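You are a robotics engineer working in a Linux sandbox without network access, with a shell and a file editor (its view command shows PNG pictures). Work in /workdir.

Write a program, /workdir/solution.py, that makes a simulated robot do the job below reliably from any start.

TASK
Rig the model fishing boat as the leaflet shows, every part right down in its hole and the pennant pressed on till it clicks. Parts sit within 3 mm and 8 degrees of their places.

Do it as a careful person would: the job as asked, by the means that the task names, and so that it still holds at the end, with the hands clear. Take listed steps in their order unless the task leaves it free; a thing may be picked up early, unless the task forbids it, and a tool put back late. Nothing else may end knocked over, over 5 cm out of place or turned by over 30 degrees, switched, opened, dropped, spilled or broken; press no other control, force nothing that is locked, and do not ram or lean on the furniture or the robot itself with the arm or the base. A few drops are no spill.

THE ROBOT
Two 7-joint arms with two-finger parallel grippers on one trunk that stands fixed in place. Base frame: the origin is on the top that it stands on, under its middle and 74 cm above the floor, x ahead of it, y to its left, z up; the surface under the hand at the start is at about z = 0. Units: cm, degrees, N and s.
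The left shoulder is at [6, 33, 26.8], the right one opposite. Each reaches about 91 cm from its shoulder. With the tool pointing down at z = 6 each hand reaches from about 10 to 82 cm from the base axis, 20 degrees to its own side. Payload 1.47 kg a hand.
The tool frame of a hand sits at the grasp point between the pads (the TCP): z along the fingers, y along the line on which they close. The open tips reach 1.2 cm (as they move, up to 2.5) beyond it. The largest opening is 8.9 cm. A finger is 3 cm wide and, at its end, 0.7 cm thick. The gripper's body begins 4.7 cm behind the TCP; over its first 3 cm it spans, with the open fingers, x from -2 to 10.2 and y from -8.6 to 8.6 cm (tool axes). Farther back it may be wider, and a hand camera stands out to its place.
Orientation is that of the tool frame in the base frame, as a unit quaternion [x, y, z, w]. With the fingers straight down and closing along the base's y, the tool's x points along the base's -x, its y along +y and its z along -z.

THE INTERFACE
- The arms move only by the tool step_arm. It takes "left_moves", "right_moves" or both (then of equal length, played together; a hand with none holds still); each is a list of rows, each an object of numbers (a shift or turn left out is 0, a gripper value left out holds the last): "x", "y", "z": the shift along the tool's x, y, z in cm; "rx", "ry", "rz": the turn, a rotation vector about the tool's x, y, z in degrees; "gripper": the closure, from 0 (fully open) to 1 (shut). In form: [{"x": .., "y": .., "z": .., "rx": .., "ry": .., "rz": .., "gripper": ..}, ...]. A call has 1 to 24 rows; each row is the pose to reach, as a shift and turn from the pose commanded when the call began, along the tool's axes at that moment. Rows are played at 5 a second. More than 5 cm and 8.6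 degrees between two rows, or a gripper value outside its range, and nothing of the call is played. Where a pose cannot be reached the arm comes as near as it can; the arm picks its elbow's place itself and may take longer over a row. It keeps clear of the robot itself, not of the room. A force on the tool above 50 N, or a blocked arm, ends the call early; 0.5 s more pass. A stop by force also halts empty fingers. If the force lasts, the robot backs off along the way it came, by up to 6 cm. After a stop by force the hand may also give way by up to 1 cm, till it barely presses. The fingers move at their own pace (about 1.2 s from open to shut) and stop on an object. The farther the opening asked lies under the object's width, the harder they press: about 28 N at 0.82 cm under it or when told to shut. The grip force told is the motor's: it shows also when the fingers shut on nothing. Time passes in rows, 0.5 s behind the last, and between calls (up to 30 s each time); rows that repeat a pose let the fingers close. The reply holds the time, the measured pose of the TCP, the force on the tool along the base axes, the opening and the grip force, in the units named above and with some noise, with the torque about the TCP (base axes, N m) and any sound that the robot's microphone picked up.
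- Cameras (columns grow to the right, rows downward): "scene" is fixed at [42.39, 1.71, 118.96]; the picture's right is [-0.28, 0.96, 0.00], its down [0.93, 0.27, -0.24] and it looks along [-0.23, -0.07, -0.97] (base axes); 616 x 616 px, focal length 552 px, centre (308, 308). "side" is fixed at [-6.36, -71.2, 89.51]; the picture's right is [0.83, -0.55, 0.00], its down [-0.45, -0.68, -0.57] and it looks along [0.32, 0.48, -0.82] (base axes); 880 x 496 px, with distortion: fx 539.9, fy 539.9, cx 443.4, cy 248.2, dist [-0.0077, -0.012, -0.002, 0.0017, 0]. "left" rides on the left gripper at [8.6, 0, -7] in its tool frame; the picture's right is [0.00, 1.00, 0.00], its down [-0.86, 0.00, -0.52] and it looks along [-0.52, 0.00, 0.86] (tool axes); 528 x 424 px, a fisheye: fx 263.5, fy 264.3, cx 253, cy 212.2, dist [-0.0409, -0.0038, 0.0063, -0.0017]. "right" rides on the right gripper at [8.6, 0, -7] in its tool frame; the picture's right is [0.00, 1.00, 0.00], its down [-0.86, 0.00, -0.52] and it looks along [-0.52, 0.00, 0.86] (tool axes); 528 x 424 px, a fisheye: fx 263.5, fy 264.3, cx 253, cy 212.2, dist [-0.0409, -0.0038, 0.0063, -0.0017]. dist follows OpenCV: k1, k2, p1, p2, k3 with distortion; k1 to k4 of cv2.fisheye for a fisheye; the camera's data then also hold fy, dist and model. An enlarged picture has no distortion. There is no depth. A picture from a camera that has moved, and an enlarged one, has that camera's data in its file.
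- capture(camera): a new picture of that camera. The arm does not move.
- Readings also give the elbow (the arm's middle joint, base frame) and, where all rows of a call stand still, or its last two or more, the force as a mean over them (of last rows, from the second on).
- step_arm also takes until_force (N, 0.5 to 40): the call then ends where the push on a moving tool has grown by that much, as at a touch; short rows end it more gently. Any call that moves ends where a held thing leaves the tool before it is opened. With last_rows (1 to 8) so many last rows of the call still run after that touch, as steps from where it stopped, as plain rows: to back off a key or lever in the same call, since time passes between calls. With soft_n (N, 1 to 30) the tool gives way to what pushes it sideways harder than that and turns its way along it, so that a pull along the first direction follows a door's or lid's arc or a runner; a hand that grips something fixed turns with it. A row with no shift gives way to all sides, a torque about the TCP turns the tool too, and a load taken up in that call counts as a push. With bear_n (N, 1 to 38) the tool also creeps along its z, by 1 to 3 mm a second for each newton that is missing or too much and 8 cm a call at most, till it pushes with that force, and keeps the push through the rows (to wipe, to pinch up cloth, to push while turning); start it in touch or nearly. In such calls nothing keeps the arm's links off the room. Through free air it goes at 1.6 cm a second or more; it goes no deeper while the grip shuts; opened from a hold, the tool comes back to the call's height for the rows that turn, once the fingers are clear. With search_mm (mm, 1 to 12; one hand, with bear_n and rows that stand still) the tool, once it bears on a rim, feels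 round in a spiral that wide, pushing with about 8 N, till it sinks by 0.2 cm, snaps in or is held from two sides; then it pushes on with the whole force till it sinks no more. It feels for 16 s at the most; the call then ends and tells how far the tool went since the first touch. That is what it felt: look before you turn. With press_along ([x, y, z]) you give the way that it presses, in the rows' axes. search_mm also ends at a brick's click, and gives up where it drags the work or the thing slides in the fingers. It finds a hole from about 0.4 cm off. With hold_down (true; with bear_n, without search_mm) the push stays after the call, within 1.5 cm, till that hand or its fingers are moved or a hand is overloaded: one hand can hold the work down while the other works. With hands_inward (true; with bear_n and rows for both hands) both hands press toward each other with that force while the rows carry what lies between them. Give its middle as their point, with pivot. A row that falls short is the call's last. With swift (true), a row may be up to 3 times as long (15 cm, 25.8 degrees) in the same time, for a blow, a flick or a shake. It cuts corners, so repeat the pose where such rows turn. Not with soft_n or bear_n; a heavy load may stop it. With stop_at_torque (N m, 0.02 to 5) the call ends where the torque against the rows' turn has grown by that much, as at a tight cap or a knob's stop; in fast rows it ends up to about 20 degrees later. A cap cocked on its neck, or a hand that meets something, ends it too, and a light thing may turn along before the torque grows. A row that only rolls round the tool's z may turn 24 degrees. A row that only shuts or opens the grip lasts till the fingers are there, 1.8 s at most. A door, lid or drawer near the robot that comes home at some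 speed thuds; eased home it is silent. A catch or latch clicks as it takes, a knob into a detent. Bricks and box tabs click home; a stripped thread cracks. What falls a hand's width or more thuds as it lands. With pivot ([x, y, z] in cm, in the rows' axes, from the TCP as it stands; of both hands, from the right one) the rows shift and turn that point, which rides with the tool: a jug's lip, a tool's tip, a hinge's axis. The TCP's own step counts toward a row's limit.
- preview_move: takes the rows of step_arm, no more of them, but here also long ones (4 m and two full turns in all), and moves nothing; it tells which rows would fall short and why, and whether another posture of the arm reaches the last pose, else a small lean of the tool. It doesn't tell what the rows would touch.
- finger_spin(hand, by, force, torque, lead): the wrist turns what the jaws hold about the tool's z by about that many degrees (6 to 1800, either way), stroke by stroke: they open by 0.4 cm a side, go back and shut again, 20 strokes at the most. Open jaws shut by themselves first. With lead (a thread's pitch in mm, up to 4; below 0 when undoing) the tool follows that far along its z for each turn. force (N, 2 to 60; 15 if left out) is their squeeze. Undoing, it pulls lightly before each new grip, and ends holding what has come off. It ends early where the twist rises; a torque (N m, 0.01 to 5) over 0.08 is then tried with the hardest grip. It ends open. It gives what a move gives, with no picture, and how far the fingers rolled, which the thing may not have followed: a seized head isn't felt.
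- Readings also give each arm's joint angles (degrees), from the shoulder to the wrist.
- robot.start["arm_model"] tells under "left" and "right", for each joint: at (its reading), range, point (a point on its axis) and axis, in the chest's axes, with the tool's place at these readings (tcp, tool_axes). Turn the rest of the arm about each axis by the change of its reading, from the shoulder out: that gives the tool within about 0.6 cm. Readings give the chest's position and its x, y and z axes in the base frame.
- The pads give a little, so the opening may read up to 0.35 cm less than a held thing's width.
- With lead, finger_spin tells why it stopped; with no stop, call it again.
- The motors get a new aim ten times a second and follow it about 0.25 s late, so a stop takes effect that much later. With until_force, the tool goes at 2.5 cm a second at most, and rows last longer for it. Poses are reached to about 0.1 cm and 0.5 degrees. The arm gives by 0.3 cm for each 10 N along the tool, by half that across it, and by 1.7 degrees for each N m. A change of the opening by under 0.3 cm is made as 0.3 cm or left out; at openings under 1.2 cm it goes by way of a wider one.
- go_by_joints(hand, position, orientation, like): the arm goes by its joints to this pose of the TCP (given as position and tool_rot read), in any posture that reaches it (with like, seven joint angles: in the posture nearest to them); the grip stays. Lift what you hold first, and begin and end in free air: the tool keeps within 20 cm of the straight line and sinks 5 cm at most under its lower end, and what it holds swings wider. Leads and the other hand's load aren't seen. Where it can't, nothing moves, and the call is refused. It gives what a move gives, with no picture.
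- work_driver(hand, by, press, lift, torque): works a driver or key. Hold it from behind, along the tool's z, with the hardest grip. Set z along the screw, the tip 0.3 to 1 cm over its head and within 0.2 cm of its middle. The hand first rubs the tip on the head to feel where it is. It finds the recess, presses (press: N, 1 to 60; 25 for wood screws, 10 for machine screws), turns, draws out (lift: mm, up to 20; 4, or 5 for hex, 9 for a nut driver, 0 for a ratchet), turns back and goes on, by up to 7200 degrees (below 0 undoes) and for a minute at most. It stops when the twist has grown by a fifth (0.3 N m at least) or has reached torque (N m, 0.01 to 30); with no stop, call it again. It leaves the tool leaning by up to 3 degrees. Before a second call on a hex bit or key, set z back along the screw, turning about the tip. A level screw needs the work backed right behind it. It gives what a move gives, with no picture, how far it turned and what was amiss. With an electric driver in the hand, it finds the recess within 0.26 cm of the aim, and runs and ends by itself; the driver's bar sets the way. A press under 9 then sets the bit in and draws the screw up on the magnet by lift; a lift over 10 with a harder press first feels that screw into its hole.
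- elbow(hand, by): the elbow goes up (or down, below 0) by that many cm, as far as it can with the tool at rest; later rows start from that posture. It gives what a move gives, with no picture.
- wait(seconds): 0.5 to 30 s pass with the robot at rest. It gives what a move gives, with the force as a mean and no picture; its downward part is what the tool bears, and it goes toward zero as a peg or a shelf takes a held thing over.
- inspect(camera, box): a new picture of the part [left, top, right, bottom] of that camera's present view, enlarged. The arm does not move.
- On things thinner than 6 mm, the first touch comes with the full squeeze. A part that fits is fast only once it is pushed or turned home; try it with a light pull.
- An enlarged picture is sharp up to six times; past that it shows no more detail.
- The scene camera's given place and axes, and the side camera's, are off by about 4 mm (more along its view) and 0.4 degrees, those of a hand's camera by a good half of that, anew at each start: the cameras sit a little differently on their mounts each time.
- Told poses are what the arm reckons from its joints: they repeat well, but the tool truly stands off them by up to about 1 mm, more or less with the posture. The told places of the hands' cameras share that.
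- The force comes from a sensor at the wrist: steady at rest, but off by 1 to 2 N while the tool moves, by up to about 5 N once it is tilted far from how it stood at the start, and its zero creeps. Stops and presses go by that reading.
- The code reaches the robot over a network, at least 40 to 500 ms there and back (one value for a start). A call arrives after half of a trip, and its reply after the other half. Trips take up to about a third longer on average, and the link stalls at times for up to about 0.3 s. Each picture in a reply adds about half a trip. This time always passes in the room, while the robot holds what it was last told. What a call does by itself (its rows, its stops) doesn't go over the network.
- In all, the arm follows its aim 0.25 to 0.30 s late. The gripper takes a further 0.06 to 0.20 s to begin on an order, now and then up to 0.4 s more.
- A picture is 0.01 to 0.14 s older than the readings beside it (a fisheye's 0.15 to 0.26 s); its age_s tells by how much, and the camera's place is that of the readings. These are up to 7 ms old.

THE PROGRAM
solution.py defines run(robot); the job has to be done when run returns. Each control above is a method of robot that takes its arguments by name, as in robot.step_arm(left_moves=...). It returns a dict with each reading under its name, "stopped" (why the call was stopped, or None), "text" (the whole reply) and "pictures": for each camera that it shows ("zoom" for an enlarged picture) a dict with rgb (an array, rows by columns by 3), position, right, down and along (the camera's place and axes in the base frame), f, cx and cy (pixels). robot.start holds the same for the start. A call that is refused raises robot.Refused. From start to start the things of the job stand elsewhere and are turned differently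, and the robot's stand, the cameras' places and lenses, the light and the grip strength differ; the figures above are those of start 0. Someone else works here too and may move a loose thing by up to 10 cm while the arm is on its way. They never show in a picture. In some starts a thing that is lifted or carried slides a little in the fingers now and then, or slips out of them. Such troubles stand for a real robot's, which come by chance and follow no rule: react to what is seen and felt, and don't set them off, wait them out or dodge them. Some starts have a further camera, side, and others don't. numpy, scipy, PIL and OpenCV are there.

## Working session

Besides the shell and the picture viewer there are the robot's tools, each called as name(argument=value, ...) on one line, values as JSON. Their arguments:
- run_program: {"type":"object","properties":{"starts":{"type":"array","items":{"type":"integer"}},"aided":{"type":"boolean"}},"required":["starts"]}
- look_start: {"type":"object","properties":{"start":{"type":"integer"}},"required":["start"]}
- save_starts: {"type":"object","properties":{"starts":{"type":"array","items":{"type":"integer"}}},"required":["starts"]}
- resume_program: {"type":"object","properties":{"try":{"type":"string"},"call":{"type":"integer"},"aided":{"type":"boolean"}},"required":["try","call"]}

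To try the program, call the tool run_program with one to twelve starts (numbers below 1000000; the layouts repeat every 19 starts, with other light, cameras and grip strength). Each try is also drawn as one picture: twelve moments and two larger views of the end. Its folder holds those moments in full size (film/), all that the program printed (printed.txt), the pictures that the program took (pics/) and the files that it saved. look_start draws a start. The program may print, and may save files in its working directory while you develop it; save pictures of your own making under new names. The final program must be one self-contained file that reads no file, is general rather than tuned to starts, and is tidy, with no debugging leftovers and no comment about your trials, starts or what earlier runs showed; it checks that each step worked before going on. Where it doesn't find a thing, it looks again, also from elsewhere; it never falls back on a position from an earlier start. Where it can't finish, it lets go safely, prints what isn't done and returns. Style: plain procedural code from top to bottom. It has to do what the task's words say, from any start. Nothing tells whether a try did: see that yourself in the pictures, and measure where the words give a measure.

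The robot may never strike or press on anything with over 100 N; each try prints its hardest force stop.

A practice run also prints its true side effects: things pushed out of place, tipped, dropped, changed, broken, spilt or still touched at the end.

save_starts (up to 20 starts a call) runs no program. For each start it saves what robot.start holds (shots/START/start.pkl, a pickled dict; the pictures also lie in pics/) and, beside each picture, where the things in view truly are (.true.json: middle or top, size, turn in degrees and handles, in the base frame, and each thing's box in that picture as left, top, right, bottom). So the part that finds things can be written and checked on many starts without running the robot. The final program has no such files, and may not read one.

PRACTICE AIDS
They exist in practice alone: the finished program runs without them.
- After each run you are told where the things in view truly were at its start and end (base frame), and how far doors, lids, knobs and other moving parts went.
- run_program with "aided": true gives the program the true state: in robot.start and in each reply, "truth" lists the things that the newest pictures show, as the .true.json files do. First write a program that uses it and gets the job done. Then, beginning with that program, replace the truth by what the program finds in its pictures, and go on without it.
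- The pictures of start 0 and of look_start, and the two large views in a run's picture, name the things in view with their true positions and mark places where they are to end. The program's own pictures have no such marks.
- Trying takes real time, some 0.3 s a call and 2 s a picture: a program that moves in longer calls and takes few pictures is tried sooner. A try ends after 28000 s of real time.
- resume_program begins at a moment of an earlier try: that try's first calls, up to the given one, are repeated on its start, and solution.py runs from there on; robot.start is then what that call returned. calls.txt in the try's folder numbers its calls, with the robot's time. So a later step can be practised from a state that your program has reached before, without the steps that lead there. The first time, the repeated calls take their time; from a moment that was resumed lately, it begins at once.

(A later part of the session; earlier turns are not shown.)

```bash
cd /workdir && cat src/f_finding.py
```

```text
# ---------------------------------------------------------------- finding things

SURE = 0.55    # the share of a thing's outline that must lie on edges for it to count as seen
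OVERVIEWS = (32.0, 22.0, 42.0)    # how far ahead the cameras stand for each look over the whole table


def middle_of(name, T=None):
    return apply(places[name] if T is None else T, SHAPES[kind(name)]["middle"])


def corners_of(name, T=None):
    return apply(places[name] if T is None else T, SHAPES[kind(name)]["corners"])


def slot_of(name):
    rack, slot = SLOTS[name]
    return places[rack] @ slot


def seats_of(name, every=30):
    on, seat = SEATS[name]
    return [places[on] @ seat @ T for T in same_turns(name, every)]


def nearest_seat(name, T):
    return min(seats_of(name, 1), key=lambda seat: turn_angle(inverse(seat) @ T))


def in_slot(name):
    return name in places and is_near(places[name], slot_of(name), 1.5, 12)


def is_home(name):
    return name in places and is_near(places[name], nearest_seat(name, places[name]), 0.3, 7)


def note_place(name, T):
    """Note a thing's new pose, and that of the parts that stand on it."""
    riders = now["seated"] if name == "hull" else [part for part in SLOTS if SLOTS[part][0] == name and in_slot(part)]
    for part in riders:
        places[part] = T @ inverse(places[name]) @ places[part]
    places[name] = T


def look_from(eyes, target, hands=HANDS, alone=True):
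    """Bring a hand's camera to the handiest of these points, facing the target; gives that hand."""
    room, choices = room_without(), []
    for hand in hands:
        postures = []
        for eye in eyes:
            along = unit(np.subtract(target, eye))
            across = unit(np.cross(along, EX))
            for roll in range(0, 360, 30):
                axes = np.column_stack([np.cross(across, along), across, along]) @ turn(EZ, roll) @ turn(EY, 16)
                postures.append(postures_for(hand, pose(eye - axes @ CAMERA[:3, 3], axes)))
        postures = np.vstack(postures)
        costs = strain(postures) + abs(postures - now[hand]["posture"]).mean(1) / 200
        best = np.argsort(costs)[:300]
        if len(best):
            other_arm = standing_arm(OTHER[hand], PARKED) if alone else standing_arm(OTHER[hand]) + (0, 0, 0, 4)
            gaps = free_gaps(hand, postures[best], tool_balls(hand), room, other_arm)
            choices += [(costs[i], hand, postures[i]) for i in best[gaps > 3.5][:1]]
    if not choices:
        raise OutOfReach("no camera can be brought there")
    _, hand, posture = min(choices, key=lambda choice: choice[0])
    if alone:
        park(OTHER[hand])
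    travel(hand, posture)
    return hand


def calibrate(hand):
    """Find how the hand's camera truly sits from where it shows the fingers."""
    views = []
    for width, sides in ((2.0, (0,)), (WIDEST, (-5, 5))):
        set_opening(hand, width)
        for side in sides:
            picture = snap(hand, apply(now[hand]["tool"], (0.3, side, tip_reach(width) - 1.8)), 4.4)
            solids = [(colour, apply(inverse(picture["tool"]) @ T, points))
                      for name, T in gripper_poses(hand).items() for colour, points in SHAPES[kind(name)]["solids"]]
            views.append(dict(picture, camera=CAMERA, body=shape(*solids), screens={}))
    play = (0.25, 0.25, 0.5, 0.004, 0.004, 0.004)
    results = [refine(views, np.eye(4), CAMERA, play, np.r_[0, 0, depth, 0, 0, 0], (60, 40, 25, 15, 8, 5, 3))
               for depth in (-1.5, 0, 1.5)]
    T, support = max(results, key=lambda result: result[1])
    if support > SURE:
        now[hand]["camera"] = inverse(T) @ CAMERA


def overview(ahead):
    """Pictures from above along the whole work area."""
    pictures = []
    for hand, sides in (("right", (-15, -45)), ("left", (45, 15, 75))):
        for side in sides:
            look_from([np.array([ahead, side, 55.0])], (32, side, 0), [hand])
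            if now[hand]["camera"] is CAMERA and not now[hand]["holds"]:
                calibrate(hand)
            pictures.append(snap(hand, (32, side, 0), 57))
    return pictures


def find_leaflet(pictures):
    """Find the large white board that stands somewhere behind the hull; tells whether it is there."""
    views = [view_of(picture, "leaflet") for picture in pictures]
    matches = []
    for x, y, yaw in np.mgrid[42:54:11, -16:18:11, -20:25:4].reshape(3, -1).T:
        T = pose((x, places["hull"][1, 3] + y, 0), turn(EZ, yaw))
        scores = sum(rate(view, T, T + GRID, 0.6) for view in views)
        matches.append((scores.max(), T + GRID[scores.argmax()]))
    results = [refine(views, T, T, (1, 1, 0.01, 0.001, 0.001, 0.05), reaches=(12, 10, 8, 6, 4, 3))
               for _, T in best_first(matches)[:5]]
    T, support = max(results, key=lambda result: result[1])
    if support > 0.75:
        places["leaflet"] = T
    return support > 0.75


def on_table(point):
    return 0 < point[0] < 62


def match_at(name, pictures, T):
    """How well the thing suits the best of the pictures at about that pose."""
    poses = np.array([shifted(T, shift) for shift in np.mgrid[-0.3:0.31:0.3, -0.3:0.31:0.3, 0:1].reshape(3, -1).T])
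    return max((rate(view_of(picture, name), T, poses, 0.15).max() for picture in pictures
                if in_frame(picture, project(picture, middle_of(name, T)))), default=0)


def find_top(name, pictures):
    """Find the hull or a rack, near where it stood if that is known; tells whether it is there."""
    old = places.get(name)
    matches = search(name, pictures, on_table, 12)
    if old is not None:
        matches = [(score + 0.25, T) for score, T in matches if is_near(T, old, 14, 181)]
    if not matches or matches[0][0] < 1:
        return False
    T = matches[0][1]
    twins = [T, T @ pose(axes=turn(EZ, 180))]
    if old is not None:
        T = min(twins, key=lambda twin: turn_angle(inverse(old) @ twin))
    elif name == "sail_rack":
        T = max(twins, key=lambda twin: sum(match_at(part, pictures, twin @ slot)
                                            for part, (rack, slot) in SLOTS.items() if rack == name))
    note_place(name, T)
    return True


def take_stock():
    """Note where everything on the table stands."""
    places.update({"post": pose(), **{"foot " + hand: pose(now[hand]["shoulder"] * (1, 1, 0)) for hand in HANDS}})
    for ahead in OVERVIEWS:
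        pictures = overview(ahead)
        if all(name in places or find_top(name, pictures) for name in TOPS) and find_leaflet(pictures):
            break
    else:
        raise Trouble("the hull, a rack or the leaflet is nowhere to be seen")
    places.update({name: slot_of(name) for name in SLOTS if name not in FITTINGS})
    bottles = [T for score, T in search("bottle", pictures, on_table, 14) if score > 0.72]
    places.update({f"bottle {number}": T for number, T in enumerate(bottles)})
    if bottles:
        places["clutter"] = pose(np.median(bottles, axis=0)[:3, 3])
    for name in FITTINGS:
        matches = [(match_at(name, pictures, slot_of(name)), slot_of(name))]
        places[name] = max(matches + search(name, pictures, in_work_area, 4), key=lambda match: match[0])[1]
    now["floor"] = 0.0


def views_about(name, target, reach, sides):
    """Views of all within reach of the target from so many sides, each from where little stands in the way."""
    radius, views = SHAPES[kind(name)]["radius"], []
    slants = (0.4,) if sides == 1 else (0.55, 0.25, 0.8)
    ways = lathe([(slant, np.sqrt(1 - slant ** 2)) for slant in slants]).reshape(len(slants), sides, -1, 3)
    for side in range(sides):
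        eyes = target + (30 + radius) * ways[:, side, 1:-1].reshape(-1, 3)
        hidden = np.array([np.sum(first_hits(eye, places, target + box(3, 3, (0, 1)))[0] < 0.98) for eye in eyes])
        hidden += 2 * (eyes[:, 2] != eyes[0, 2])
        for most in (np.sort(hidden)[2], np.inf):
            with contextlib.suppress(OutOfReach):
                hand = look_from(eyes[hidden <= most], target)
                views.append(view_of(snap(hand, target, 2 * (reach + radius)), name))
                break
    if not views:
        raise OutOfReach(f"no camera gets near the {name}")
    return views


def matches_about(name, views, target, reach, earlier):
    """Matches (score, pose) of a part in these views, the best first: at rest, in a hole, or leaning anyhow."""
    body = SHAPES[kind(name)]

    def match(T, frame, play, favour=0.0):
        T = fit(views, T, frame, play)[0]
        return np.mean([rate(view, T, T[None], 0.05)[0] for view in views]) * (1 + favour + UPRIGHT * T[2, 2]), T

    def within_reach(point):
        return in_work_area(point) and np.hypot(*(point - target)[:2]) < 2 * reach + body["radius"] + 8

    rests = [T for view in views for colours in [(), *zip(set(body["colours"]))][:1 if len(views) == 1 else None]
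             for score, T in search(name, [view], within_reach, 1 if colours else 3, colours) if score > 0.5]
    matches = [match(T, pose(middle_of(name, T)), (0.15, 0.15, 0.03, 0.001, 0.001, 0.05), 0.05)
               for T in distinct(name, rests)]
    for T in (slot_of(name), seats_of(name)[0]):
        if np.hypot(*(middle_of(name, T) - target)[:2]) < reach + 3:
            matches += [match(T, T, (0.15, 0.15, 0.03, 0.02, 0.02, 0.05), 0.15),
                        match(shifted(T, STROKES[kind(name)] * EZ), T, (0.2, 0.2, 0.2, 0.06, 0.06, 0.05))]
    if len(views) > 1:
        play = np.r_[0.15 + 0.05 * np.ptp(body["corners"], axis=0), np.full(3, 0.8 / body["radius"])]
        matches += [match(T, T @ pose(body["middle"]), play) for T in earlier + search_space(name, views, target, reach)]
    return best_first(matches)


def study(name, target, sides):
    """The best match (score, pose) of a part about the target, seen from so many sides, first widely, then closely."""
    poses = []
    for reach in (13, 1.5):
        views = views_about(name, target, reach, sides)
        poses = distinct(name, [T for _, T in matches_about(name, views, target, reach, poses[:4])])
        score = np.sort([rate(view, poses[0], poses[0][None], 0.05)[0] for view in views])[-2:].mean() if poses else 0
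        if score < 0.4:
            return 0, None
        target = middle_of(name, poses[0])
    corners = corners_of(name, poses[0])
    sunk = np.maximum(cover(TOPS, corners), -corners[:, 2]).max()
    return score, shifted(poses[0], sunk * (sunk < 0.5) * EZ)


def sightings(name):
    """Matches (score, pose) of a loose part, one look after another: where it was last, then all over the table."""
    below = middle_of(name, now["lost"][name]) * (1, 1, 0)
    for sides in (4,) if any(now["troubles"]) else (1, 4):
        yield study(name, below + (cover(TOPS, below) + 2) * EZ, sides)
    for ahead in OVERVIEWS:
        pictures = overview(ahead)
        for top in TOPS:
            find_top(top, pictures)
        matches = [(match_at(name, pictures, T), T) for T in (slot_of(name), seats_of(name)[0])]
        for _, T in best_first(matches + search(name, pictures, in_work_area, 8))[:3]:
            with contextlib.suppress(OutOfReach):
                yield study(name, middle_of(name, T), 4)


def locate(name):
    """Find the boat or a loose part anew; the longer nothing better shows, the poorer a match will do."""
    if name == "hull" or name in now["seated"]:
        if any(find_top("hull", overview(ahead)) for ahead in OVERVIEWS):
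            return
    else:
        places.pop(name, None)
        best = 0, None
        for looks, match in enumerate(sightings(name)):
            best = best_first([best, match])[0]
            if best[0] > 0.87 - 0.02 * looks:
                places[name] = best[1]
                return
    raise Trouble(f"the {name} is nowhere to be seen")
```

```bash
cd /workdir && cat src/g_planning.py
```

```text
# ---------------------------------------------------------------- choosing grips

# How far the tips pass the grip point, and how far that point lies off the middle of the pads.
BITES = np.array([(depth, aside) for depth in (1.7, 1.1, 0.75, 0.45, 0.25) for aside in (0, -0.5, 0.5, -1, 1)])
SLACKS, RELEASE = np.array([1.8, 0.9]), 0.9    # how much wider than the part the fingers open to take it and let it go
BITE_COSTS = 0.35 / BITES[:, 0] + 0.5 * BITES[:, 1] ** 2 + 0.6 / SLACKS[:, None] - 0.5
MEETINGS = ((32, 0, 33), (22, 0, 33), (42, 0, 33), (32, 0, 42))    # where one hand may pass a part to the other


def hand_gaps(room, poses, balls, enough):
    """For each pose of the tool, the least gap between these balls of it and the room."""
    return room_gaps(room, apply_each(poses, balls[:, :3]), balls[:, 3], enough)


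@functools.cache
def room_of(name):
    """The part alone, as something to keep off."""
    return dict(tree=cKDTree(SHAPES[kind(name)]["crust"]), floor=-np.inf)


def hindrance(name, poses, width):
    """For each pose of the tool on a part, how much it is in the way of a hand that takes the part from above."""
    way = dict(tree=cKDTree(GRIPS[name][-1][0] + np.outer(np.arange(0, 6, 0.5), EZ)), floor=-np.inf)
    return 1.6 * (1.9 - hand_gaps(way, poses, np.vstack([fine_hand(width), fine_hand(0)]), 1.9).clip(0))


@functools.cache
def grip_families(name, to_seat):
    """Each way to turn the tool for a grip: its width, and for each bite the tool's pose on the part and its costs."""
    families = []
    for point, lines, width, cost in GRIPS[name] + ([] if to_seat else HANDLES[name]):
        for axes in (line @ turn(EY, lean) for line in lines for lean in range(0, 360, 15)):
            poses = np.array([pose(point + axes @ (aside, 0, depth - tip_reach(width)), axes)
                              for depth, aside in BITES])
            shut = hand_gaps(room_of(name), poses, fine_hand(width) + (0, 0, 0.2, 0), 0.3)
            gaps = [np.minimum(shut, hand_gaps(room_of(name), poses, fine_hand(width + slack), 0.1))
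                    for slack in SLACKS]
            hides_mast = name == "pennant" and axes[2] @ TO_CAMERA > 0.97
            costs = cost + BITE_COSTS + (hides_mast if to_seat else hindrance(name, poses, width))
            costs[(shut >= 0.15) | (np.array(gaps) <= -0.08)] = np.inf
            if np.isfinite(costs.min()):
                families.append(dict(width=width, axes=axes, poses=poses, costs=costs))
    return families


def lean_cost(axes, steepest):
    """How unwelcome it is to lean the tool so; the camera may look down at most that far from upright."""
    lean = np.degrees(np.arccos(np.clip(-axes[2, 2], -1, 1)))
    slant = np.degrees(np.arccos(np.clip(axes[2] @ TO_CAMERA, -1, 1)))
    return np.inf if lean > 95 or slant > steepest else (lean / 65) ** 2 + 0.5 * (slant / steepest) ** 2


def leg(T, direction, gaps_at, wanted):
    """Tool poses from T in that direction, until gaps_at tells of the gap wanted or of the best there is."""
    poses = np.array([shifted(T, direction * distance) for distance in np.arange(1.5, 26, 1.5)])
    gaps = gaps_at(poses)
    return poses[:max(3, 1 + np.argmax(gaps >= min(wanted, gaps.max())))]


def free_shifts(name, T, room):
    """Level shifts, the shortest first, along which the part at T runs into nothing."""
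    crust = apply(T, thin(SHAPES[kind(name)]["crust"], 0.5)) + 0.5 * EZ
    shifts = lathe([(length, 0) for length in np.arange(0, 12, 0.5)], sides=16).reshape(-1, 16, 3)
    touches = np.isfinite(room["tree"].query(crust + shifts[..., None, :], distance_upper_bound=0.3)[0]).sum(-1)
    return shifts[np.cumsum(touches > touches[0] + 1, axis=0) == 0]


def way_out(name, T, room):
    """The shift that the part at T needs to come out from under other things."""
    crust, others = apply(T, thin(SHAPES[kind(name)]["crust"], 1)), places.keys() - {name}
    if cover(others, crust).max() > 2.3 and not is_near(T, nearest_seat(name, T), 2.5, 25):
        for shift in free_shifts(name, T, room):
            if cover(others, crust + shift - unit(shift)).max() < 2.3 and cover(others, crust + shift).max() < 2.3:
                return shift + 0.5 * EZ
    return np.zeros(3)


def station(hand, name, T, hold, opening, room, shift=np.zeros(3)):
    """How the arm stands with the part at T, backs off empty, and after the shift rises loaded; None if it cannot."""
    tool = T @ inverse(hold)
    rough, other_arm = rough_hand(opening), room.get("other_arm", standing_arm(OTHER[hand], PARKED))

    def arm_costs(postures):
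        centres, radii = arm_balls(hand, postures, rough)
        links = slice(FOREARM.start, len(LINK_BALLS))
        gaps = np.minimum(room_gaps(room, centres[:, links], radii[links]), robot_gaps(hand, centres, radii, other_arm))
        return np.where(gaps > 1.2, strain(postures) + 0.1 * (4.5 - gaps).clip(0) ** 2, np.inf)

    postures = postures_for(hand, tool)
    costs = arm_costs(postures) if len(postures) else np.array([np.inf])
    if np.isinf(costs.min()):
        return None
    back = leg(tool, -tool[:3, 2], lambda poses: np.minimum(
        hand_gaps(room, poses, rough, 2.5), hand_gaps(room_of(name), inverse(T) @ poses, rough, 2.5)), 2.5)
    loaded = np.vstack([rough, load_balls(name, hold)])
    up = np.vstack([np.linspace(tool, shifted(tool, shift), int(np.linalg.norm(shift))),
                    leg(shifted(tool, shift), EZ, lambda poses: hand_gaps(room, poses, loaded, 4), 4)])
    if hand_gaps(room, np.vstack([back, up]), fine_hand(opening), 0.3).min() < 0.1:
        return None
    for choice in np.argsort(costs)[:min(8, np.isfinite(costs).sum())]:
        ways = follow(hand, postures[choice], back), follow(hand, postures[choice], up)
        if ways[0] is not None and ways[1] is not None:
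            cost = max(costs[choice], arm_costs(np.vstack(ways)).max())
            if np.isfinite(cost):
                return dict(cost=cost, part=T, hold=hold, shift=shift, back=ways[0][-1], up=ways[1][-1])
    return None


def repeats(hand, end):
    """How many steps with this part have ended short of its seat with the tool about as at this end of a carry."""
    return sum(is_near(end["part"] @ inverse(end["hold"]), T, 12, 25) for T in now[hand]["tried"])


def plan_carry(name, start, seats, hands, room):
    """The best hand, grip and postures that take the part from the start to one of the seats.

    With no seats, it is only to be picked up. The cost is infinite where there is no way.
    """
    families, ends = grip_families(kind(name), bool(seats)), [start, *seats]
    leans = np.array([[lean_cost(T[:3, :3] @ family["axes"], 55 if end else 72) for end, T in enumerate(ends)]
                      for family in families])
    leans = leans[:, :1] + (leans[:, 1:] if seats else 0)
    floors, shift = leans + [[family["costs"].min()] for family in families], way_out(name, start, room)

    @functools.cache
    def crowding(family, end, slack):
        shut, opened = (fine_hand(families[family]["width"] + extra) for extra in (0, slack))
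        gaps = hand_gaps(room, ends[end] @ families[family]["poses"], np.vstack([shut[shut[:, 2] > 1.5], opened]), 0.35)
        return np.where(gaps > 0.08, 20 * (0.35 - gaps) ** 2, np.inf)

    @functools.cache
    def stand(hand, family, bite, end, slack):
        hold, opening = inverse(families[family]["poses"][bite]), families[family]["width"] + slack
        return station(hand, name, ends[end], hold, opening, room, shift * (end == 0))

    best, patience = dict(cost=np.inf, hand=hands[0]), 25
    for family, goal in zip(*np.unravel_index(np.argsort(floors, axis=None), floors.shape)):
        if floors[family, goal] + 0.4 >= best["cost"] or patience <= 0:
            break
        costs = families[family]["costs"] + leans[family, goal] + [crowding(family, 0, slack) for slack in SLACKS]
        if seats and np.isfinite(costs.min()):
            costs += crowding(family, goal + 1, RELEASE)
        if costs.min() + 0.3 >= best["cost"]:
            continue
        wide, bite = np.unravel_index(costs.argmin(), costs.shape)
        patience -= np.isfinite(best["cost"])
        for hand in hands:
            pick = stand(hand, family, bite, 0, SLACKS[wide])
            put = pick and seats and stand(hand, family, bite, goal + 1, RELEASE)
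            cost = costs.min() + sum(end["cost"] + repeats(hand, end) for end in (pick, put) if end)
            if (put if seats else pick) and cost < best["cost"]:
                best = dict(cost=cost, hand=hand, pick=pick, put=put, width=families[family]["width"],
                            slack=SLACKS[wide])
    return best


def resting_places(name, rests):
    """Poses of the part in these ways of resting, turned every way, on the freest spots of the table."""
    crusts = np.vstack([apply(T, SHAPES[kind(other)]["crust"]) for other, T in places.items() if other != name])
    spots = np.mgrid[22:56:2, -50:60:2].reshape(2, -1).T
    merits = cKDTree(crusts[:, :2]).query(spots)[0].clip(0, 12) - 0.04 * np.linalg.norm(spots - (38, 0), axis=1)
    poses = []
    for _ in range(2):
        best = spots[merits.argmax()]
        merits[np.linalg.norm(spots - best, axis=1) < 15] = -np.inf
        for rest in rests:
            twins = len(same_turns(name, 45)) if abs(rest[2, 2]) > 0.99 and kind(name) not in ROUND else 1
            poses += [pose(np.r_[best, 0], turn(EZ, yaw)) @ rest for yaw in range(0, 360 // twins, 45 // twins)]
    return poses


def plan_way(name, spare):
    """The carry to the part's seat or, where that is awkward, a way to pick it up for the other hand; or None."""
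    room, seats = dict(room_without(name), spare=spare), seats_of(name)
    plans = [plan_carry(name, places[name], seats, HANDS, room)]
    if plans[0]["cost"] > 5:
        for hand in HANDS:
            plans.append(plan_carry(name, places[name], [], [hand], room))
            plans[-1]["cost"] += 3 + min(plan_carry(name, seats[0], seats[:1], [OTHER[hand]], room)["cost"] / 2, 8)
    plan = min(plans, key=lambda plan: plan["cost"])
    return plan if np.isfinite(plan["cost"]) else None


def plan_drag(name):
    """The hand and its postures for drawing a part into the open with the tips of the shut fingers."""
    T, room, balls = places[name], room_without(name), fine_hand(0)
    shifts = free_shifts(name, T, room)
    ends = middle_of(name) * (1, 1, 0) + shifts
    merits = (sum(room["tree"].query(ends + z * EZ)[0].clip(0, 10) for z in (4, 12, 20))
              + 0.4 * np.linalg.norm(shifts, axis=1).clip(0, 4) - 0.2 * np.linalg.norm(ends - (38, 0, 0), axis=1))
    points = apply(T, SHAPES[kind(name)]["dots"])
    points = thin(points[cover([name], points[:, None] + box(0.3, 0.3, (-0.1, -0.1))).min(1) > 0], 1.5)
    points += (cover([name], points)[:, None] + 0.1) * EZ
    tools = []
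    for yaw, lean, roll in np.mgrid[0:360:30, 0:61:20, 0:360:90].reshape(3, -1).T:
        axes = turn(EZ, yaw) @ turn(EY, 180 + lean) @ turn(EZ, roll)
        soles = balls[:, :3] @ axes.T - balls[:, 3:] * EZ
        sole = soles[soles[:, 2] < soles[:, 2].min() + 0.05].mean(0)
        tools += [pose(point - sole, axes) for point in points if lean or not roll]
    gaps = hand_gaps(room, np.array(tools), balls, 0.5)
    costs = np.array([lean_cost(tool[:3, :3], 90) for tool in tools]) + now["chance"].random(len(tools)) - 2 * gaps
    for shift in shifts[np.argsort(-merits)[:60:5]]:
        for tool in np.array(tools)[gaps > 0.1][np.argsort(costs[gaps > 0.1])[:60]]:
            for hand in HANDS:
                if put := station(hand, name, T, inverse(tool) @ T, 0, room, shift):
                    return hand, put
    raise Trouble(f"no hand reaches the {name}")


def offer_posture(giver, axes):
    """An easy posture that holds the part out with the tool turned so and lets the hand draw back, or None."""
    arm, room, other_arm = now[giver], room_without(), standing_arm(OTHER[giver], PARKED)
    grip_point = apply(arm["hold"], GRIPS[kind(arm["holds"])][-1][0])
    for point in MEETINGS:
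        tool = pose(point - axes @ grip_point, axes)
        for posture in sorted(postures_for(giver, tool), key=strain)[:24:6]:
            way = follow(giver, posture, [tool @ pose(-back * EZ) for back in range(0, 13, 3)])
            if way is not None and free_gaps(giver, way, tool_balls(giver), room, other_arm).min() > 3:
                return posture
    return None


def plan_pass(giver, seats):
    """The other hand's carry from this one to one of the seats, with the posture that offers the part; or None."""
    name, hold = now[giver]["holds"], now[giver]["hold"]
    postures = [offer_posture(giver, turn(EZ, yaw * MIRROR[giver][1]) @ turn(EY, tilt) @ turn(EZ, roll))
                for yaw, tilt in ((90, 90), (45, 90), (90, 135), (70, 60)) for roll in range(0, 360, 45)]
    offers = [(tool_at(giver, posture), posture) for posture in postures if posture is not None]
    best = dict(cost=np.inf)
    for number, (tool, posture) in enumerate(sorted(offers, key=lambda offer: -(offer[0] @ hold)[2, 2])):
        room = room_without(**gripper_poses(giver, tool) | gripper_poses(giver, tool, RELEASE))
        balls = standing_arm(giver, posture)
        room.update(other_arm=balls[balls[:, 3] > 2], spare=0.2)
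        plan = plan_carry(name, tool @ hold, seats, [OTHER[giver]], room)
        best = min(best, dict(plan, offer=posture), key=lambda plan: plan["cost"])
        if best["cost"] < 2.5 + 0.12 * number:
            break
    return best if np.isfinite(best["cost"]) else None


def best_station(hand, goals):
    """The best way to bring the part, as it is held now, to one of the goals, or None."""
    arm, room = now[hand], room_without()
    opening = arm["width"] + RELEASE
    best, least = None, np.inf
    for T in goals:
        tool = T @ inverse(arm["hold"])
        lean, gap = lean_cost(tool[:3, :3], 75), hand_gaps(room, tool[None], fine_hand(opening), 0.3)[0]
        put = gap > 0.05 and lean < least and station(hand, arm["holds"], T, arm["hold"], opening, room)
        if put and lean + put["cost"] < least:
            best, least = put, lean + put["cost"]
    return best


def plan_rest(hand):
    """How to put the held part on the table, as it would rest there or else as it is held."""
    name, axes = now[hand]["holds"], held_pose(hand)[:3, :3]
    corners = corners_of(name, pose(axes=axes))
    as_held = pose(-np.r_[corners.mean(0)[:2], corners[:, 2].min()], axes)
    for rests in (rest_poses(name), [as_held, shifted(as_held, EZ)]):
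        put = best_station(hand, resting_places(name, rests))
        if put:
            return put
    raise Trouble(f"the {name} cannot be put anywhere as it is held")


def plan_press(name):
    """The hand and its postures for pressing on top of a part with shut fingers."""
    room, top = room_without(name), SHAPES[name]["corners"][:, 2].max()
    choices = []
    for lean in (0, -15, 15):
        for hand in HANDS:
            for yaw in range(0, 360, 30):
                tips = pose(top * EZ, turn(EZ, yaw) @ turn(EY, 180 + lean))
                put = station(hand, name, places[name], inverse(tips @ pose(-tip_reach(0) * EZ)), 0, room)
                if put:
                    choices.append((put["cost"] + abs(put["back"] - now[hand]["posture"]).mean() / 30, hand, put))
        if choices:
            return min(choices, key=lambda choice: choice[0])[1:]
    raise Trouble(f"no hand reaches the top of the {name}")
```

```bash
cd /workdir && cat src/h_job.py; cat x/debug.py
```

```text
# ---------------------------------------------------------------- measuring


def is_long(name):
    return bool(SHAPES[kind(name)]["radius"] > 6)


def measure(name, guess, pictures, point, play, *wider_plays):
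    """Match a standing thing anew, trusting the last picture most; its play is about the point, in base axes."""
    views = [view_of(picture, name) for picture in pictures]
    T, support = widening_fit(views, guess, pose(point), play, wider_plays)
    if support < SURE:
        now["lost"][name] = guess
        raise Trouble(f"the {name} is not where it should be")
    note_place(name, refine(views[-1:], T, pose(point), (0.06, 0.06, 0.01, 0.001, 0.001, 0.002))[0])


def measure_seat(name, pictures):
    """Match anew the hull or, for the part that goes on top of it, the mast if that is in sight."""
    if SEATS[name][0] == "mainsail" and len(outline(view_of(pictures[-1], "mainsail"), places["mainsail"])[0]) > 40:
        foot = seats_of("mainsail")[0][:3, 3]
        measure("mainsail", pose(foot, places["mainsail"][:3, :3]), pictures, foot, (0.2, 0.2, 0.1, 0.02, 0.02, 0.04))
    else:
        T = places["hull"]
        level = pose(T[:3, 3] * (1, 1, 0), turn(EZ, np.degrees(np.arctan2(T[1, 0], T[0, 0])))) @ rest_poses("hull")[0]
        measure("hull", level, pictures, seats_of(name)[0][:3, 3], (0.3, 0.3, 0.12, 0.001, 0.001, 0.02))


def portraits(hand):
    """A picture of the held part and, if it is long, one of its foot."""
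    name, T = now[hand]["holds"], held_pose(hand)
    return [snap(hand, corners_of(name, T), 6)] + [snap(hand, T[:3, 3], 8) for _ in range(is_long(name))]


def bring_helper(hand, name, T):
    """Bring the other hand's camera to where it shows much of the part at T, and not as this hand's does."""
    body, target = SHAPES[kind(name)], middle_of(name, T)
    ways = lathe([(0.92, 0.4), (0.75, 0.66)], sides=12)
    ways = ways[ways @ unit((now[hand]["tool"] @ CAMERA - T)[:3, 3]) < 0.65]
    eyes = target + (27 + body["radius"]) * ways
    dots, normals = apply(T, body["dots"][:300]), body["dot_normals"][:300] @ T[:3, :3].T
    things = {**places, **gripper_poses(hand)}
    shown = np.array([(normals @ way).clip(0) @ (first_hits(eye, things, dots)[0] > 0.99)
                      for eye, way in zip(eyes, ways)])
    for share in (0.7, 0.35):
        if is_parked(OTHER[hand]):
            with contextlib.suppress(OutOfReach):
                look_from(eyes[shown >= share * shown.max()], target, [OTHER[hand]], False)


def side_pictures(hand, name, T):
    """The part at T as the other hand sees it, if that stands by, squared with where it shows the boat."""
    if is_parked(OTHER[hand]):
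        return []
    mark, point = "mainsail" if name == "pennant" else "hull", seats_of(name)[0][:3, 3]
    picture = snap(OTHER[hand], np.vstack([corners_of(name, T), point + box(12, 12, (-3, 0))]))
    seen, support = fit([view_of(picture, mark)], places[mark], pose(point), (0.25, 0.25, 0.25, 0.003, 0.003, 0.003))
    picture["camera"] = places[mark] @ inverse(seen) @ picture["camera"]
    return [picture] if support > SURE else []


def measure_hold(hand, hold):
    """See how the part lies in the fingers; it must not have slid from the hold that the plan counts on."""
    arm = now[hand]
    name = arm["holds"]
    views = [view_of(picture, name) for picture in portraits(hand) + side_pictures(hand, name, held_pose(hand))]
    pads = arm["tool"] @ pose((0, 0, tip_reach(arm["width"]) - 1))
    slides = np.outer((0.7, 1, 1, 2, 3, 1), (0.4, 0.04, 0.4, 0.015, 0.15, 0.06))
    T, support = widening_fit(views, arm["tool"] @ hold, pads, (0.2, 0.06, 0.2, 0.01, 0.02, 0.03), slides)
    arm["sure"] = support > SURE
    arm["hold"] = inverse(arm["tool"]) @ T
    if not arm["sure"] or not is_near(inverse(arm["hold"]), inverse(hold), 0.4, 4):
        raise Trouble(f"the {name} has slid in the fingers")


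def check_seated(hand, name):
    """Draw back from a part that should now sit in its place, and see how it does."""
    seat = nearest_seat(name, places[name])
    around = np.vstack([corners_of(name, seat), seat[:3, 3] + box(10, 10, 0)])
    pictures = [snap(hand, around)]
    back_off(hand)
    pictures.append(snap(hand, around))
    measure_seat(name, pictures)
    seat = nearest_seat(name, seat)
    pictures += side_pictures(hand, name, seat)
    measure(name, seat, pictures, seat[:3, 3], (0.05, 0.05, 0.05, 0.03, 0.03, 0.06), (0.2, 0.2, 0.8, 0.06, 0.06, 0.1))


# ---------------------------------------------------------------- taking and fitting parts

# Where a part is tried in turn, toward the camera and across that way, from where its seat is seen.
NUDGES = 0.14 * np.array([(0, 0), (0, 0), (1, 0), (-1, 0), (0, 1), (0, -1), (2, 0), (-2, 0),
                          (1, 1), (-1, -1), (1, -1), (-1, 1), (3, 0), (-3, 0)])


def glide(hand, goal, force=6):
    """Move straight to the goal through what should be free air."""
    stopped = move(hand, goal, 0.5, until_force=force)["stopped"]
    if not is_near(now[hand]["tool"], goal, 0.3, 2):
        raise Trouble(f"the {hand} hand has met something" if stopped else f"the {hand} hand has fallen short")


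def back_off(hand):
    """Draw the hand out into free air: upward with a load, else along its fingers."""
    arm, other, balls = now[hand], OTHER[hand], tool_balls(hand)
    room = room_without(**{now[other]["holds"]: held_pose(other), **gripper_poses(other)} if holder() == other else {})
    direction, wanted = (EZ, 4) if arm["holds"] else (-arm["tool"][:3, 2], 2.5)
    if hand_gaps(room, arm["tool"][None], balls, 3)[0] < 2:
        goal = leg(arm["tool"], direction, lambda poses: hand_gaps(room, poses, balls, wanted), wanted)[-1]
        check_arrival(hand, move(hand, goal, 0.5, until_force=20))


def take(name, plan):
    """Look at the part on the way in, grip it, and lift it clear or have the other hand let go of it."""
    hand, expected, grip = plan["hand"], places[name], inverse(plan["pick"]["hold"])
    arm = now[hand]
    rise, lean = (0.08, 0.004) if abs(expected[2, :3]).max() > 0.9999 else (0.2, 0.06)
    if in_slot(name) and SLOTS[name][0] == "sail_rack":
        rise, lean = 0.08, 0.03
    set_opening(hand, plan["width"] + plan["slack"])
    go(hand, plan["pick"]["back"])
    pictures = []
    for _ in range(2):
        pictures.append(snap(hand, corners_of(name), 6))
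        measure(name, expected, pictures, expected[:3, 3], (0.4, 0.4, rise, lean, lean, 0.1))
        if not is_near(places[name], expected, 1, 10):
            now["lost"][name] = places[name]
            raise Trouble(f"the {name} has moved")
        if not is_near(arm["tool"], places[name] @ grip, 0.15, 1.5):
            glide(hand, places[name] @ grip)
    set_opening(hand, 0)
    if abs(arm["width"] - plan["width"]) > 0.4:
        set_opening(hand, max(arm["width"], plan["width"]) + RELEASE)
        now["lost"][name] = places[name]
        raise Trouble(f"the fingers have not got the {name}")
    giver, now["heard"] = holder(), ""
    arm.update(holds=name, hold=inverse(arm["tool"]) @ places.pop(name), bite=arm["width"],
               sure=True, to_seat=bool(plan["put"]))
    if giver:
        now[giver].update(holds=None, hold=None)
        set_opening(giver, now[giver]["width"] + RELEASE)
    elif plan["pick"]["shift"].any():
        move(hand, shifted(arm["tool"], plan["pick"]["shift"]), 0.3, until_force=5)
    back_off(giver or hand)


def drag(name):
    """Draw a part that no grip reaches into the open, under the tips of the shut fingers."""
    now["lost"][name] = places[name]
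    hand, put = plan_drag(name)
    touch = put["part"] @ inverse(put["hold"])
    set_opening(hand, 0)
    go(hand, put["back"])
    glide(hand, shifted(touch, 0.5 * EZ))
    move(hand, shifted(touch, -0.6 * EZ), 0.1, until_force=3)
    now["lost"][name] = places[name] = shifted(put["part"], put["shift"])
    pressing = shifted(now[hand]["tool"], -0.25 * EZ)
    play(hand, np.linspace(pressing, shifted(pressing, put["shift"]), 24), until_force=12)
    move(hand, shifted(now[hand]["tool"], 1.5 * EZ), 0.5)


def let_go(hand):
    arm = now[hand]
    places[arm["holds"]] = held_pose(hand)
    arm.update(holds=None, hold=None)
    set_opening(hand, arm["width"] + RELEASE)


def set_down(hand, put):
    """Lower the held part onto the table until it touches, and leave it there."""
    arm = now[hand]
    name = arm["holds"]
    go(hand, put["up"])
    if arm["sure"]:
        measure_hold(hand, put["hold"])
        glide(hand, shifted(put["part"], EZ) @ inverse(arm["hold"]))
    move(hand, shifted(put["part"], -1.4 * EZ) @ inverse(arm["hold"]), 0.1, until_force=3)
    let_go(hand)
    now["lost"][name] = places[name]
    now["laid"].add(name)
    back_off(hand)


def hover(hand, goal):
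    """Bring the held part exactly to the goal; the arm ignores tiny steps, so each correction bobs."""
    glide(hand, goal @ inverse(now[hand]["hold"]))
    for bob in (0.15, 0):
        miss = goal[:3, 3] - held_pose(hand)[:3, 3]
        if np.hypot(*miss[:2]) > 0.06:
            glide(hand, shifted(now[hand]["tool"], miss + bob * EZ))


def push(hand, seat, force):
    """Push the held part along the seat's axis till it meets that force; gives its height over the seat."""
    depth = (inverse(seat) @ held_pose(hand))[2, 3] + 0.3 + 0.04 * force
    move(hand, shifted(now[hand]["tool"], -depth * seat[:3, 2]), 0.1, until_force=force)
    return (inverse(seat) @ held_pose(hand))[2, 3]


def insert(hand, put):
    """Line the held part up with its seat by sight, push it right down and let it go."""
    arm = now[hand]
    name = arm["holds"]
    stroke = STROKES[kind(name)]

    def seat(height=0.0):
        return nearest_seat(name, put["part"]) @ pose(height * EZ)

    deep_enough = put["part"][2, 3] - seat()[2, 3] + 0.35
    go(hand, put["up"])
    measure_hold(hand, put["hold"])
    far = snap(hand, seat()[:3, 3], 18)
    measure_seat(name, [far])
    if not is_near(seat(), put["part"], 1.2, 6):
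        raise Trouble("the boat has moved")
    above = seat(held_pose(hand)[2, 3] - seat()[2, 3]) @ inverse(arm["hold"])
    if not is_near(arm["tool"], above, 0.25, 1.5):
        glide(hand, above)
    for tries, (toward, across) in enumerate(NUDGES):
        glide(hand, seat(stroke + 1.5) @ inverse(arm["hold"]))
        if tries == (0 if is_long(name) else 1):
            bring_helper(hand, name, held_pose(hand))
        near = snap(hand, seat()[:3, 3], 14)
        measure_seat(name, [snap(hand, seat()[:3, 3], 28) if tries else far, near])
        measure_hold(hand, put["hold"])
        way = unit((near["camera"] - seat())[:3, 3] * (1, 1, 0))
        hover(hand, shifted(seat(stroke + 0.25), toward * way + across * np.cross(EZ, way)))
        height = push(hand, seat(), 8)
        if 0.2 < height < stroke - 0.35:
            height = push(hand, seat(), 11)
        if height < deep_enough:
            measure_hold(hand, put["hold"])
            let_go(hand)
            check_seated(hand, name)
            return
    arm["to_seat"] = False
    raise Trouble(f"the {name} does not find its seat")


def press_home(name):
    """Press on the part with the tips of the shut fingers, harder and harder, until it clicks."""
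    hand, put = plan_press(name)
    set_opening(hand, 0)
    go(hand, put["back"])
    point = put["part"][:3, 3]
    measure(name, put["part"], [snap(hand, corners_of(name), 6)], point, (0.3, 0.3, 0.03, 0.004, 0.004, 0.03))
    touch = places[name] @ inverse(put["hold"])
    glide(hand, shifted(touch, 0.8 * EZ))
    move(hand, shifted(touch, -0.6 * EZ), 0.1, until_force=3)
    for _ in range(30):
        if has_clicked() or now[hand]["force"][2] > 41 or now[hand]["tool"][2, 3] < touch[2, 3] - 0.9:
            break
        move(hand, shifted(now[hand]["tool"], -0.18 * EZ), 0.1)
    move(hand, shifted(now[hand]["tool"], 3 * EZ), 0.3)
    check_seated(hand, name)


def has_clicked():
    return "snap" in now["heard"] or "click" in now["heard"]


def carry(name, plan):
    take(name, plan)
    if plan["put"]:
        insert(plan["hand"], plan["put"])


def move_on(hand):
    """Take a held part to its seat, or far enough in to drop home; failing that, to where it can be gripped anew."""
    arm = now[hand]
    name = arm["holds"]
    seats = seats_of(name) if arm["sure"] and arm["to_seat"] else []
    upright = [rest for rest in rest_poses(name) if rest[2, 2] > 0.9]
    if put := best_station(hand, seats) or best_station(hand, [shifted(T, 0.4 * EZ) for T in seats]):
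        insert(hand, put)
    elif put := best_station(hand, resting_places(name, upright)):
        set_down(hand, put)
    elif plan := arm["sure"] and (plan_pass(hand, seats_of(name)) or name in now["laid"] and plan_pass(hand, [])):
        go(hand, plan["offer"])
        measure_hold(hand, arm["hold"])
        places[name] = held_pose(hand)
        carry(name, plan)
    else:
        set_down(hand, plan_rest(hand))


def install(name):
    """Bring one part to its seat, going on from wherever a trouble leaves it."""
    troubles = now["troubles"] = []
    while now["lost"] or not is_home(name) or name == "pennant" and not has_clicked():
        if len(troubles) > 30 or any(troubles[-1:]) and troubles[-5:] == troubles[-1:] * 5:
            raise Trouble(f"the {name} would not go in")
        troubles.append(attempt(next_step, name))
        for hand in HANDS:
            now[hand]["tried"].append(now[hand]["tool"])
    for hand in HANDS:
        now[hand]["tried"].clear()
    now["seated"].append(name)


def clear_hands():
    """Draw both hands out into free air, an empty one first."""
    for hand in HANDS:
        places.pop(now[hand]["holds"], None)
        now["lost"].pop(now[hand]["holds"], None)
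    for hand in sorted(HANDS, key=lambda hand: hand == holder()):
        back_off(hand)


def next_step(name):
    clear_hands()
    for thing in list(now["lost"]):
        locate(thing)
        del now["lost"][thing]
    if holder():
        move_on(holder())
    elif is_home(name):
        if name == "pennant" and not has_clicked():
            press_home(name)
    elif plan := plan_way(name, 0) or plan_way(name, -0.2):
        carry(name, plan)
    else:
        drag(name)


def attempt(action, *arguments):
    """Do the action; tells what went wrong, if anything did."""
    try:
        action(*arguments)
    except Exception as trouble:
        print(f"Trouble: {trouble}.")
        return repr(trouble)
    return None


def withdraw(hand):
    """Put down what the hand still holds, on a free spot or else right below, and take it clear of the work."""
    attempt(clear_hands)
    if now[hand]["holds"]:
        now[hand]["sure"] = False
        attempt(lambda: set_down(hand, plan_rest(hand)))
    if now[hand]["holds"]:
        move(hand, shifted(now[hand]["tool"], -now[hand]["tool"][2, 3] * EZ), until_force=3)
        let_go(hand)
        back_off(hand)
    park(hand)


def rig():
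    for hand in HANDS:
        tool = now[hand]["tool"]
        move(hand, shifted(tool, max(0, 40 - tool[2, 3]) * EZ), 4)
    take_stock()
    for name in SEATS:
        if name in FITTINGS:
            now["lost"][name] = places[name]
        install(name)


def run(robot):
    begin(robot)
    attempt(rig)
    for hand in HANDS * 3:
        attempt(withdraw, hand)
    missing = [name for name in SEATS if name not in now["seated"]]
    print(f"Not done: {', '.join(missing)}." if missing else "The boat is rigged.")


# ======== DEV ONLY
import pickle, time, traceback
np.set_printoptions(precision=2, suppress=True, linewidth=200)
DBG = dict(n=0, calls=0, t0=time.time(), raw=[])
def _draw(view, T):
    im = cv2.resize(view["rgb"], None, fx=1.5, fy=1.5, interpolation=cv2.INTER_CUBIC)
    for u in project(view, apply(T, outline(view, T)[0])):
        cv2.circle(im, tuple(np.round(u * 1.5 + .25).astype(int).tolist()), 1, (0, 255, 255), -1)
    return im
_rp = read_picture
def read_picture(hand, shot):
    p = _rp(hand, shot); p["rgb"] = shot["rgb"]; p["id"] = len(DBG["raw"]); DBG["raw"].append(0)
    small = {k: v for k, v in p.items() if k not in ("smooth", "slopes", "distances", "rgb")}
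    small["jpg"] = cv2.imencode(".jpg", shot["rgb"][..., ::-1], [cv2.IMWRITE_JPEG_QUALITY, 97, cv2.IMWRITE_JPEG_SAMPLING_FACTOR, 0x111111])[1]
    DBG["raw"][-1] = small
    return p
_vo = view_of
def view_of(picture, name, *a):
    return dict(_vo(picture, name, *a), name=name)
_fit = fit
FITS = []
def fit(views, T, frame, play):
    R, s = _fit(views, T, frame, play)
    d = inverse(frame) @ R @ inverse(T) @ frame
    print(f"  fit{len(FITS)} {views[0]['name']} p{[v['id'] for v in views]} sup {s:.2f} d {d[:3,3]} r {turn_vector(d[:3,:3]).round(1)}")
    FITS.append(dict(name=views[0]["name"], views=[(v["id"], v["screens"]) for v in views], T=T, frame=frame, play=play, R=R, s=s))
    return R, s
_search = search
def search(name, pictures, allowed, spots, *a):
    r = _search(name, pictures, allowed, spots, *a)
    if len(pictures) > 1: print("  search", name, [p["id"] for p in pictures], [(round(float(s), 2), middle_of(name, T).round(1).tolist(), round(float(T[2, 2]), 1)) for s, T in r[:3]])
    return r
class _Spy:
    def __init__(s, r): s._r = r; s.start = r.start; s.Refused = r.Refused
    def __getattr__(s, k):
        f = getattr(s._r, k)
        def g(**kw):
            DBG["calls"] += 1
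            try: r = f(**kw)
            except s.Refused as e:
                print("  REFUSED", k, e); raise
            if k == "inspect": DBG["truth"] = (r.get("truth") or []) + [t for t in DBG.get("truth") or [] if t["name"] not in [u["name"] for u in r.get("truth") or []]]
            else:
                h = kw.get("hand") or ("left" if "left_moves" in kw else "right")
                snd = [l for l in r["text"].split("\n") if "heard" in l.lower() or "click" in l.lower() or "thud" in l.lower() or "short" in l.lower() or "search" in l.lower()]
                print(f"  #{DBG['calls']} t{r['clock']:.0f} {k[:4]} {h[0]} {r[h+'_position']} F{r[h+'_wrist_force']} w{r[h+'_grip_width']}", {a: b for a, b in kw.items() if np.isscalar(b) and a != 'hand'} or "", (r["stopped"] or "").replace("the force on the tool changed by as much as was asked","FORCE")[:70].split(";")[0], snd or "")
            return r
        return g
def _trace(fn):
    def g(*a, **k):
        print(">", fn.__name__, *[x for x in a if isinstance(x, str)], f"[{time.time()-DBG['t0']:.0f}s]")
        STATES[DBG["calls"]] = pickle.dumps((dict(places), {k: v for k, v in now.items() if k not in ("robot", "refusals")}))
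        if time.process_time() > CPU_LIMIT: raise KeyboardInterrupt("cpu limit")
        return fn(*a, **k)
    return g
CPU_LIMIT = 2400
STATES = {}
for _n in TRACED: globals()[_n] = _trace(globals()[_n])
_run = run
def run(robot):
    try: _run(_Spy(robot))
    except BaseException: traceback.print_exc(file=__import__("sys").stdout)
    pickle.dump(dict(raw=DBG["raw"], fits=FITS, states=STATES), open("log.pkl", "wb"))
    print(f"END {time.time()-DBG['t0']:.0f}s cpu {time.process_time():.0f}", "\n" * 3000)
_tk0 = take
_push = push
def push(hand, seat, force):
    a = inverse(seat) @ held_pose(hand); h = _push(hand, seat, force); off = inverse(seat) @ held_pose(hand)
    print("  OFF", force, a[:2, 3], off[:3, 3], turn_vector(off[:3, :3]).round(1)); return h
_cs = check_seated
def check_seated(hand, name):
    _cs(hand, name); off = inverse(nearest_seat(name, places[name])) @ places[name]
    print("  SEAT", name, is_home(name), off[:3, 3], turn_vector(off[:3, :3]).round(1))
_ma = matches_about
def matches_about(name, views, target, reach, earlier):
    r = _ma(name, views, target, reach, earlier)
    if r:
        T = r[0][1]; tr = [t for t in DBG.get("truth") or [] if kind(name) in t["name"].replace("hatch cover", "hatch")]
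        e = min([(round(float(np.linalg.norm(middle_of(name, T) - t["centre"])), 1), round(abs(t["tilt"] - np.degrees(np.arccos(T[2, 2].clip(-1, 1)))))) for t in tr], default=None)
        FITS.append(dict(name=name, views=[(v["id"], v["screens"]) for v in views], T=T, R=T, frame=T, play=None, s=0, target=target, reach=reach))
        print(f"  MATCH{len(FITS)-1}", name, len(views), reach, np.round([rate(v, T, T[None], .05)[0] for v in views], 1), middle_of(name, T).round(1), f"up{T[2, 2]:.1f}", "err", e)
    return r

def take(name, p):
    H = inverse(p["pick"]["hold"]); ln = lambda T: round(float(np.degrees(np.arccos(np.clip(-T[2, 2], -1, 1)))))
    print("  PLAN", name, p["hand"], round(p["cost"], 1), "PASS" * bool(holder()), "lean", ln(p["pick"]["part"] @ H), ln(p["put"]["part"] @ H) if p["put"] else "-", "w", p["width"], "tcp", H[:3, 3], "x", H[:3, 0], "to", [0, 0, 9], "OUT" * bool(p["pick"]["shift"].any()))
    return _tk0(name, p)
_attempt = attempt
def attempt(action, *a):
    def g():
        try: action(*a)
        except (Trouble, now["robot"].Refused): raise
        except Exception:
            traceback.print_exc(file=__import__("sys").stdout); raise
    return _attempt(g)
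```

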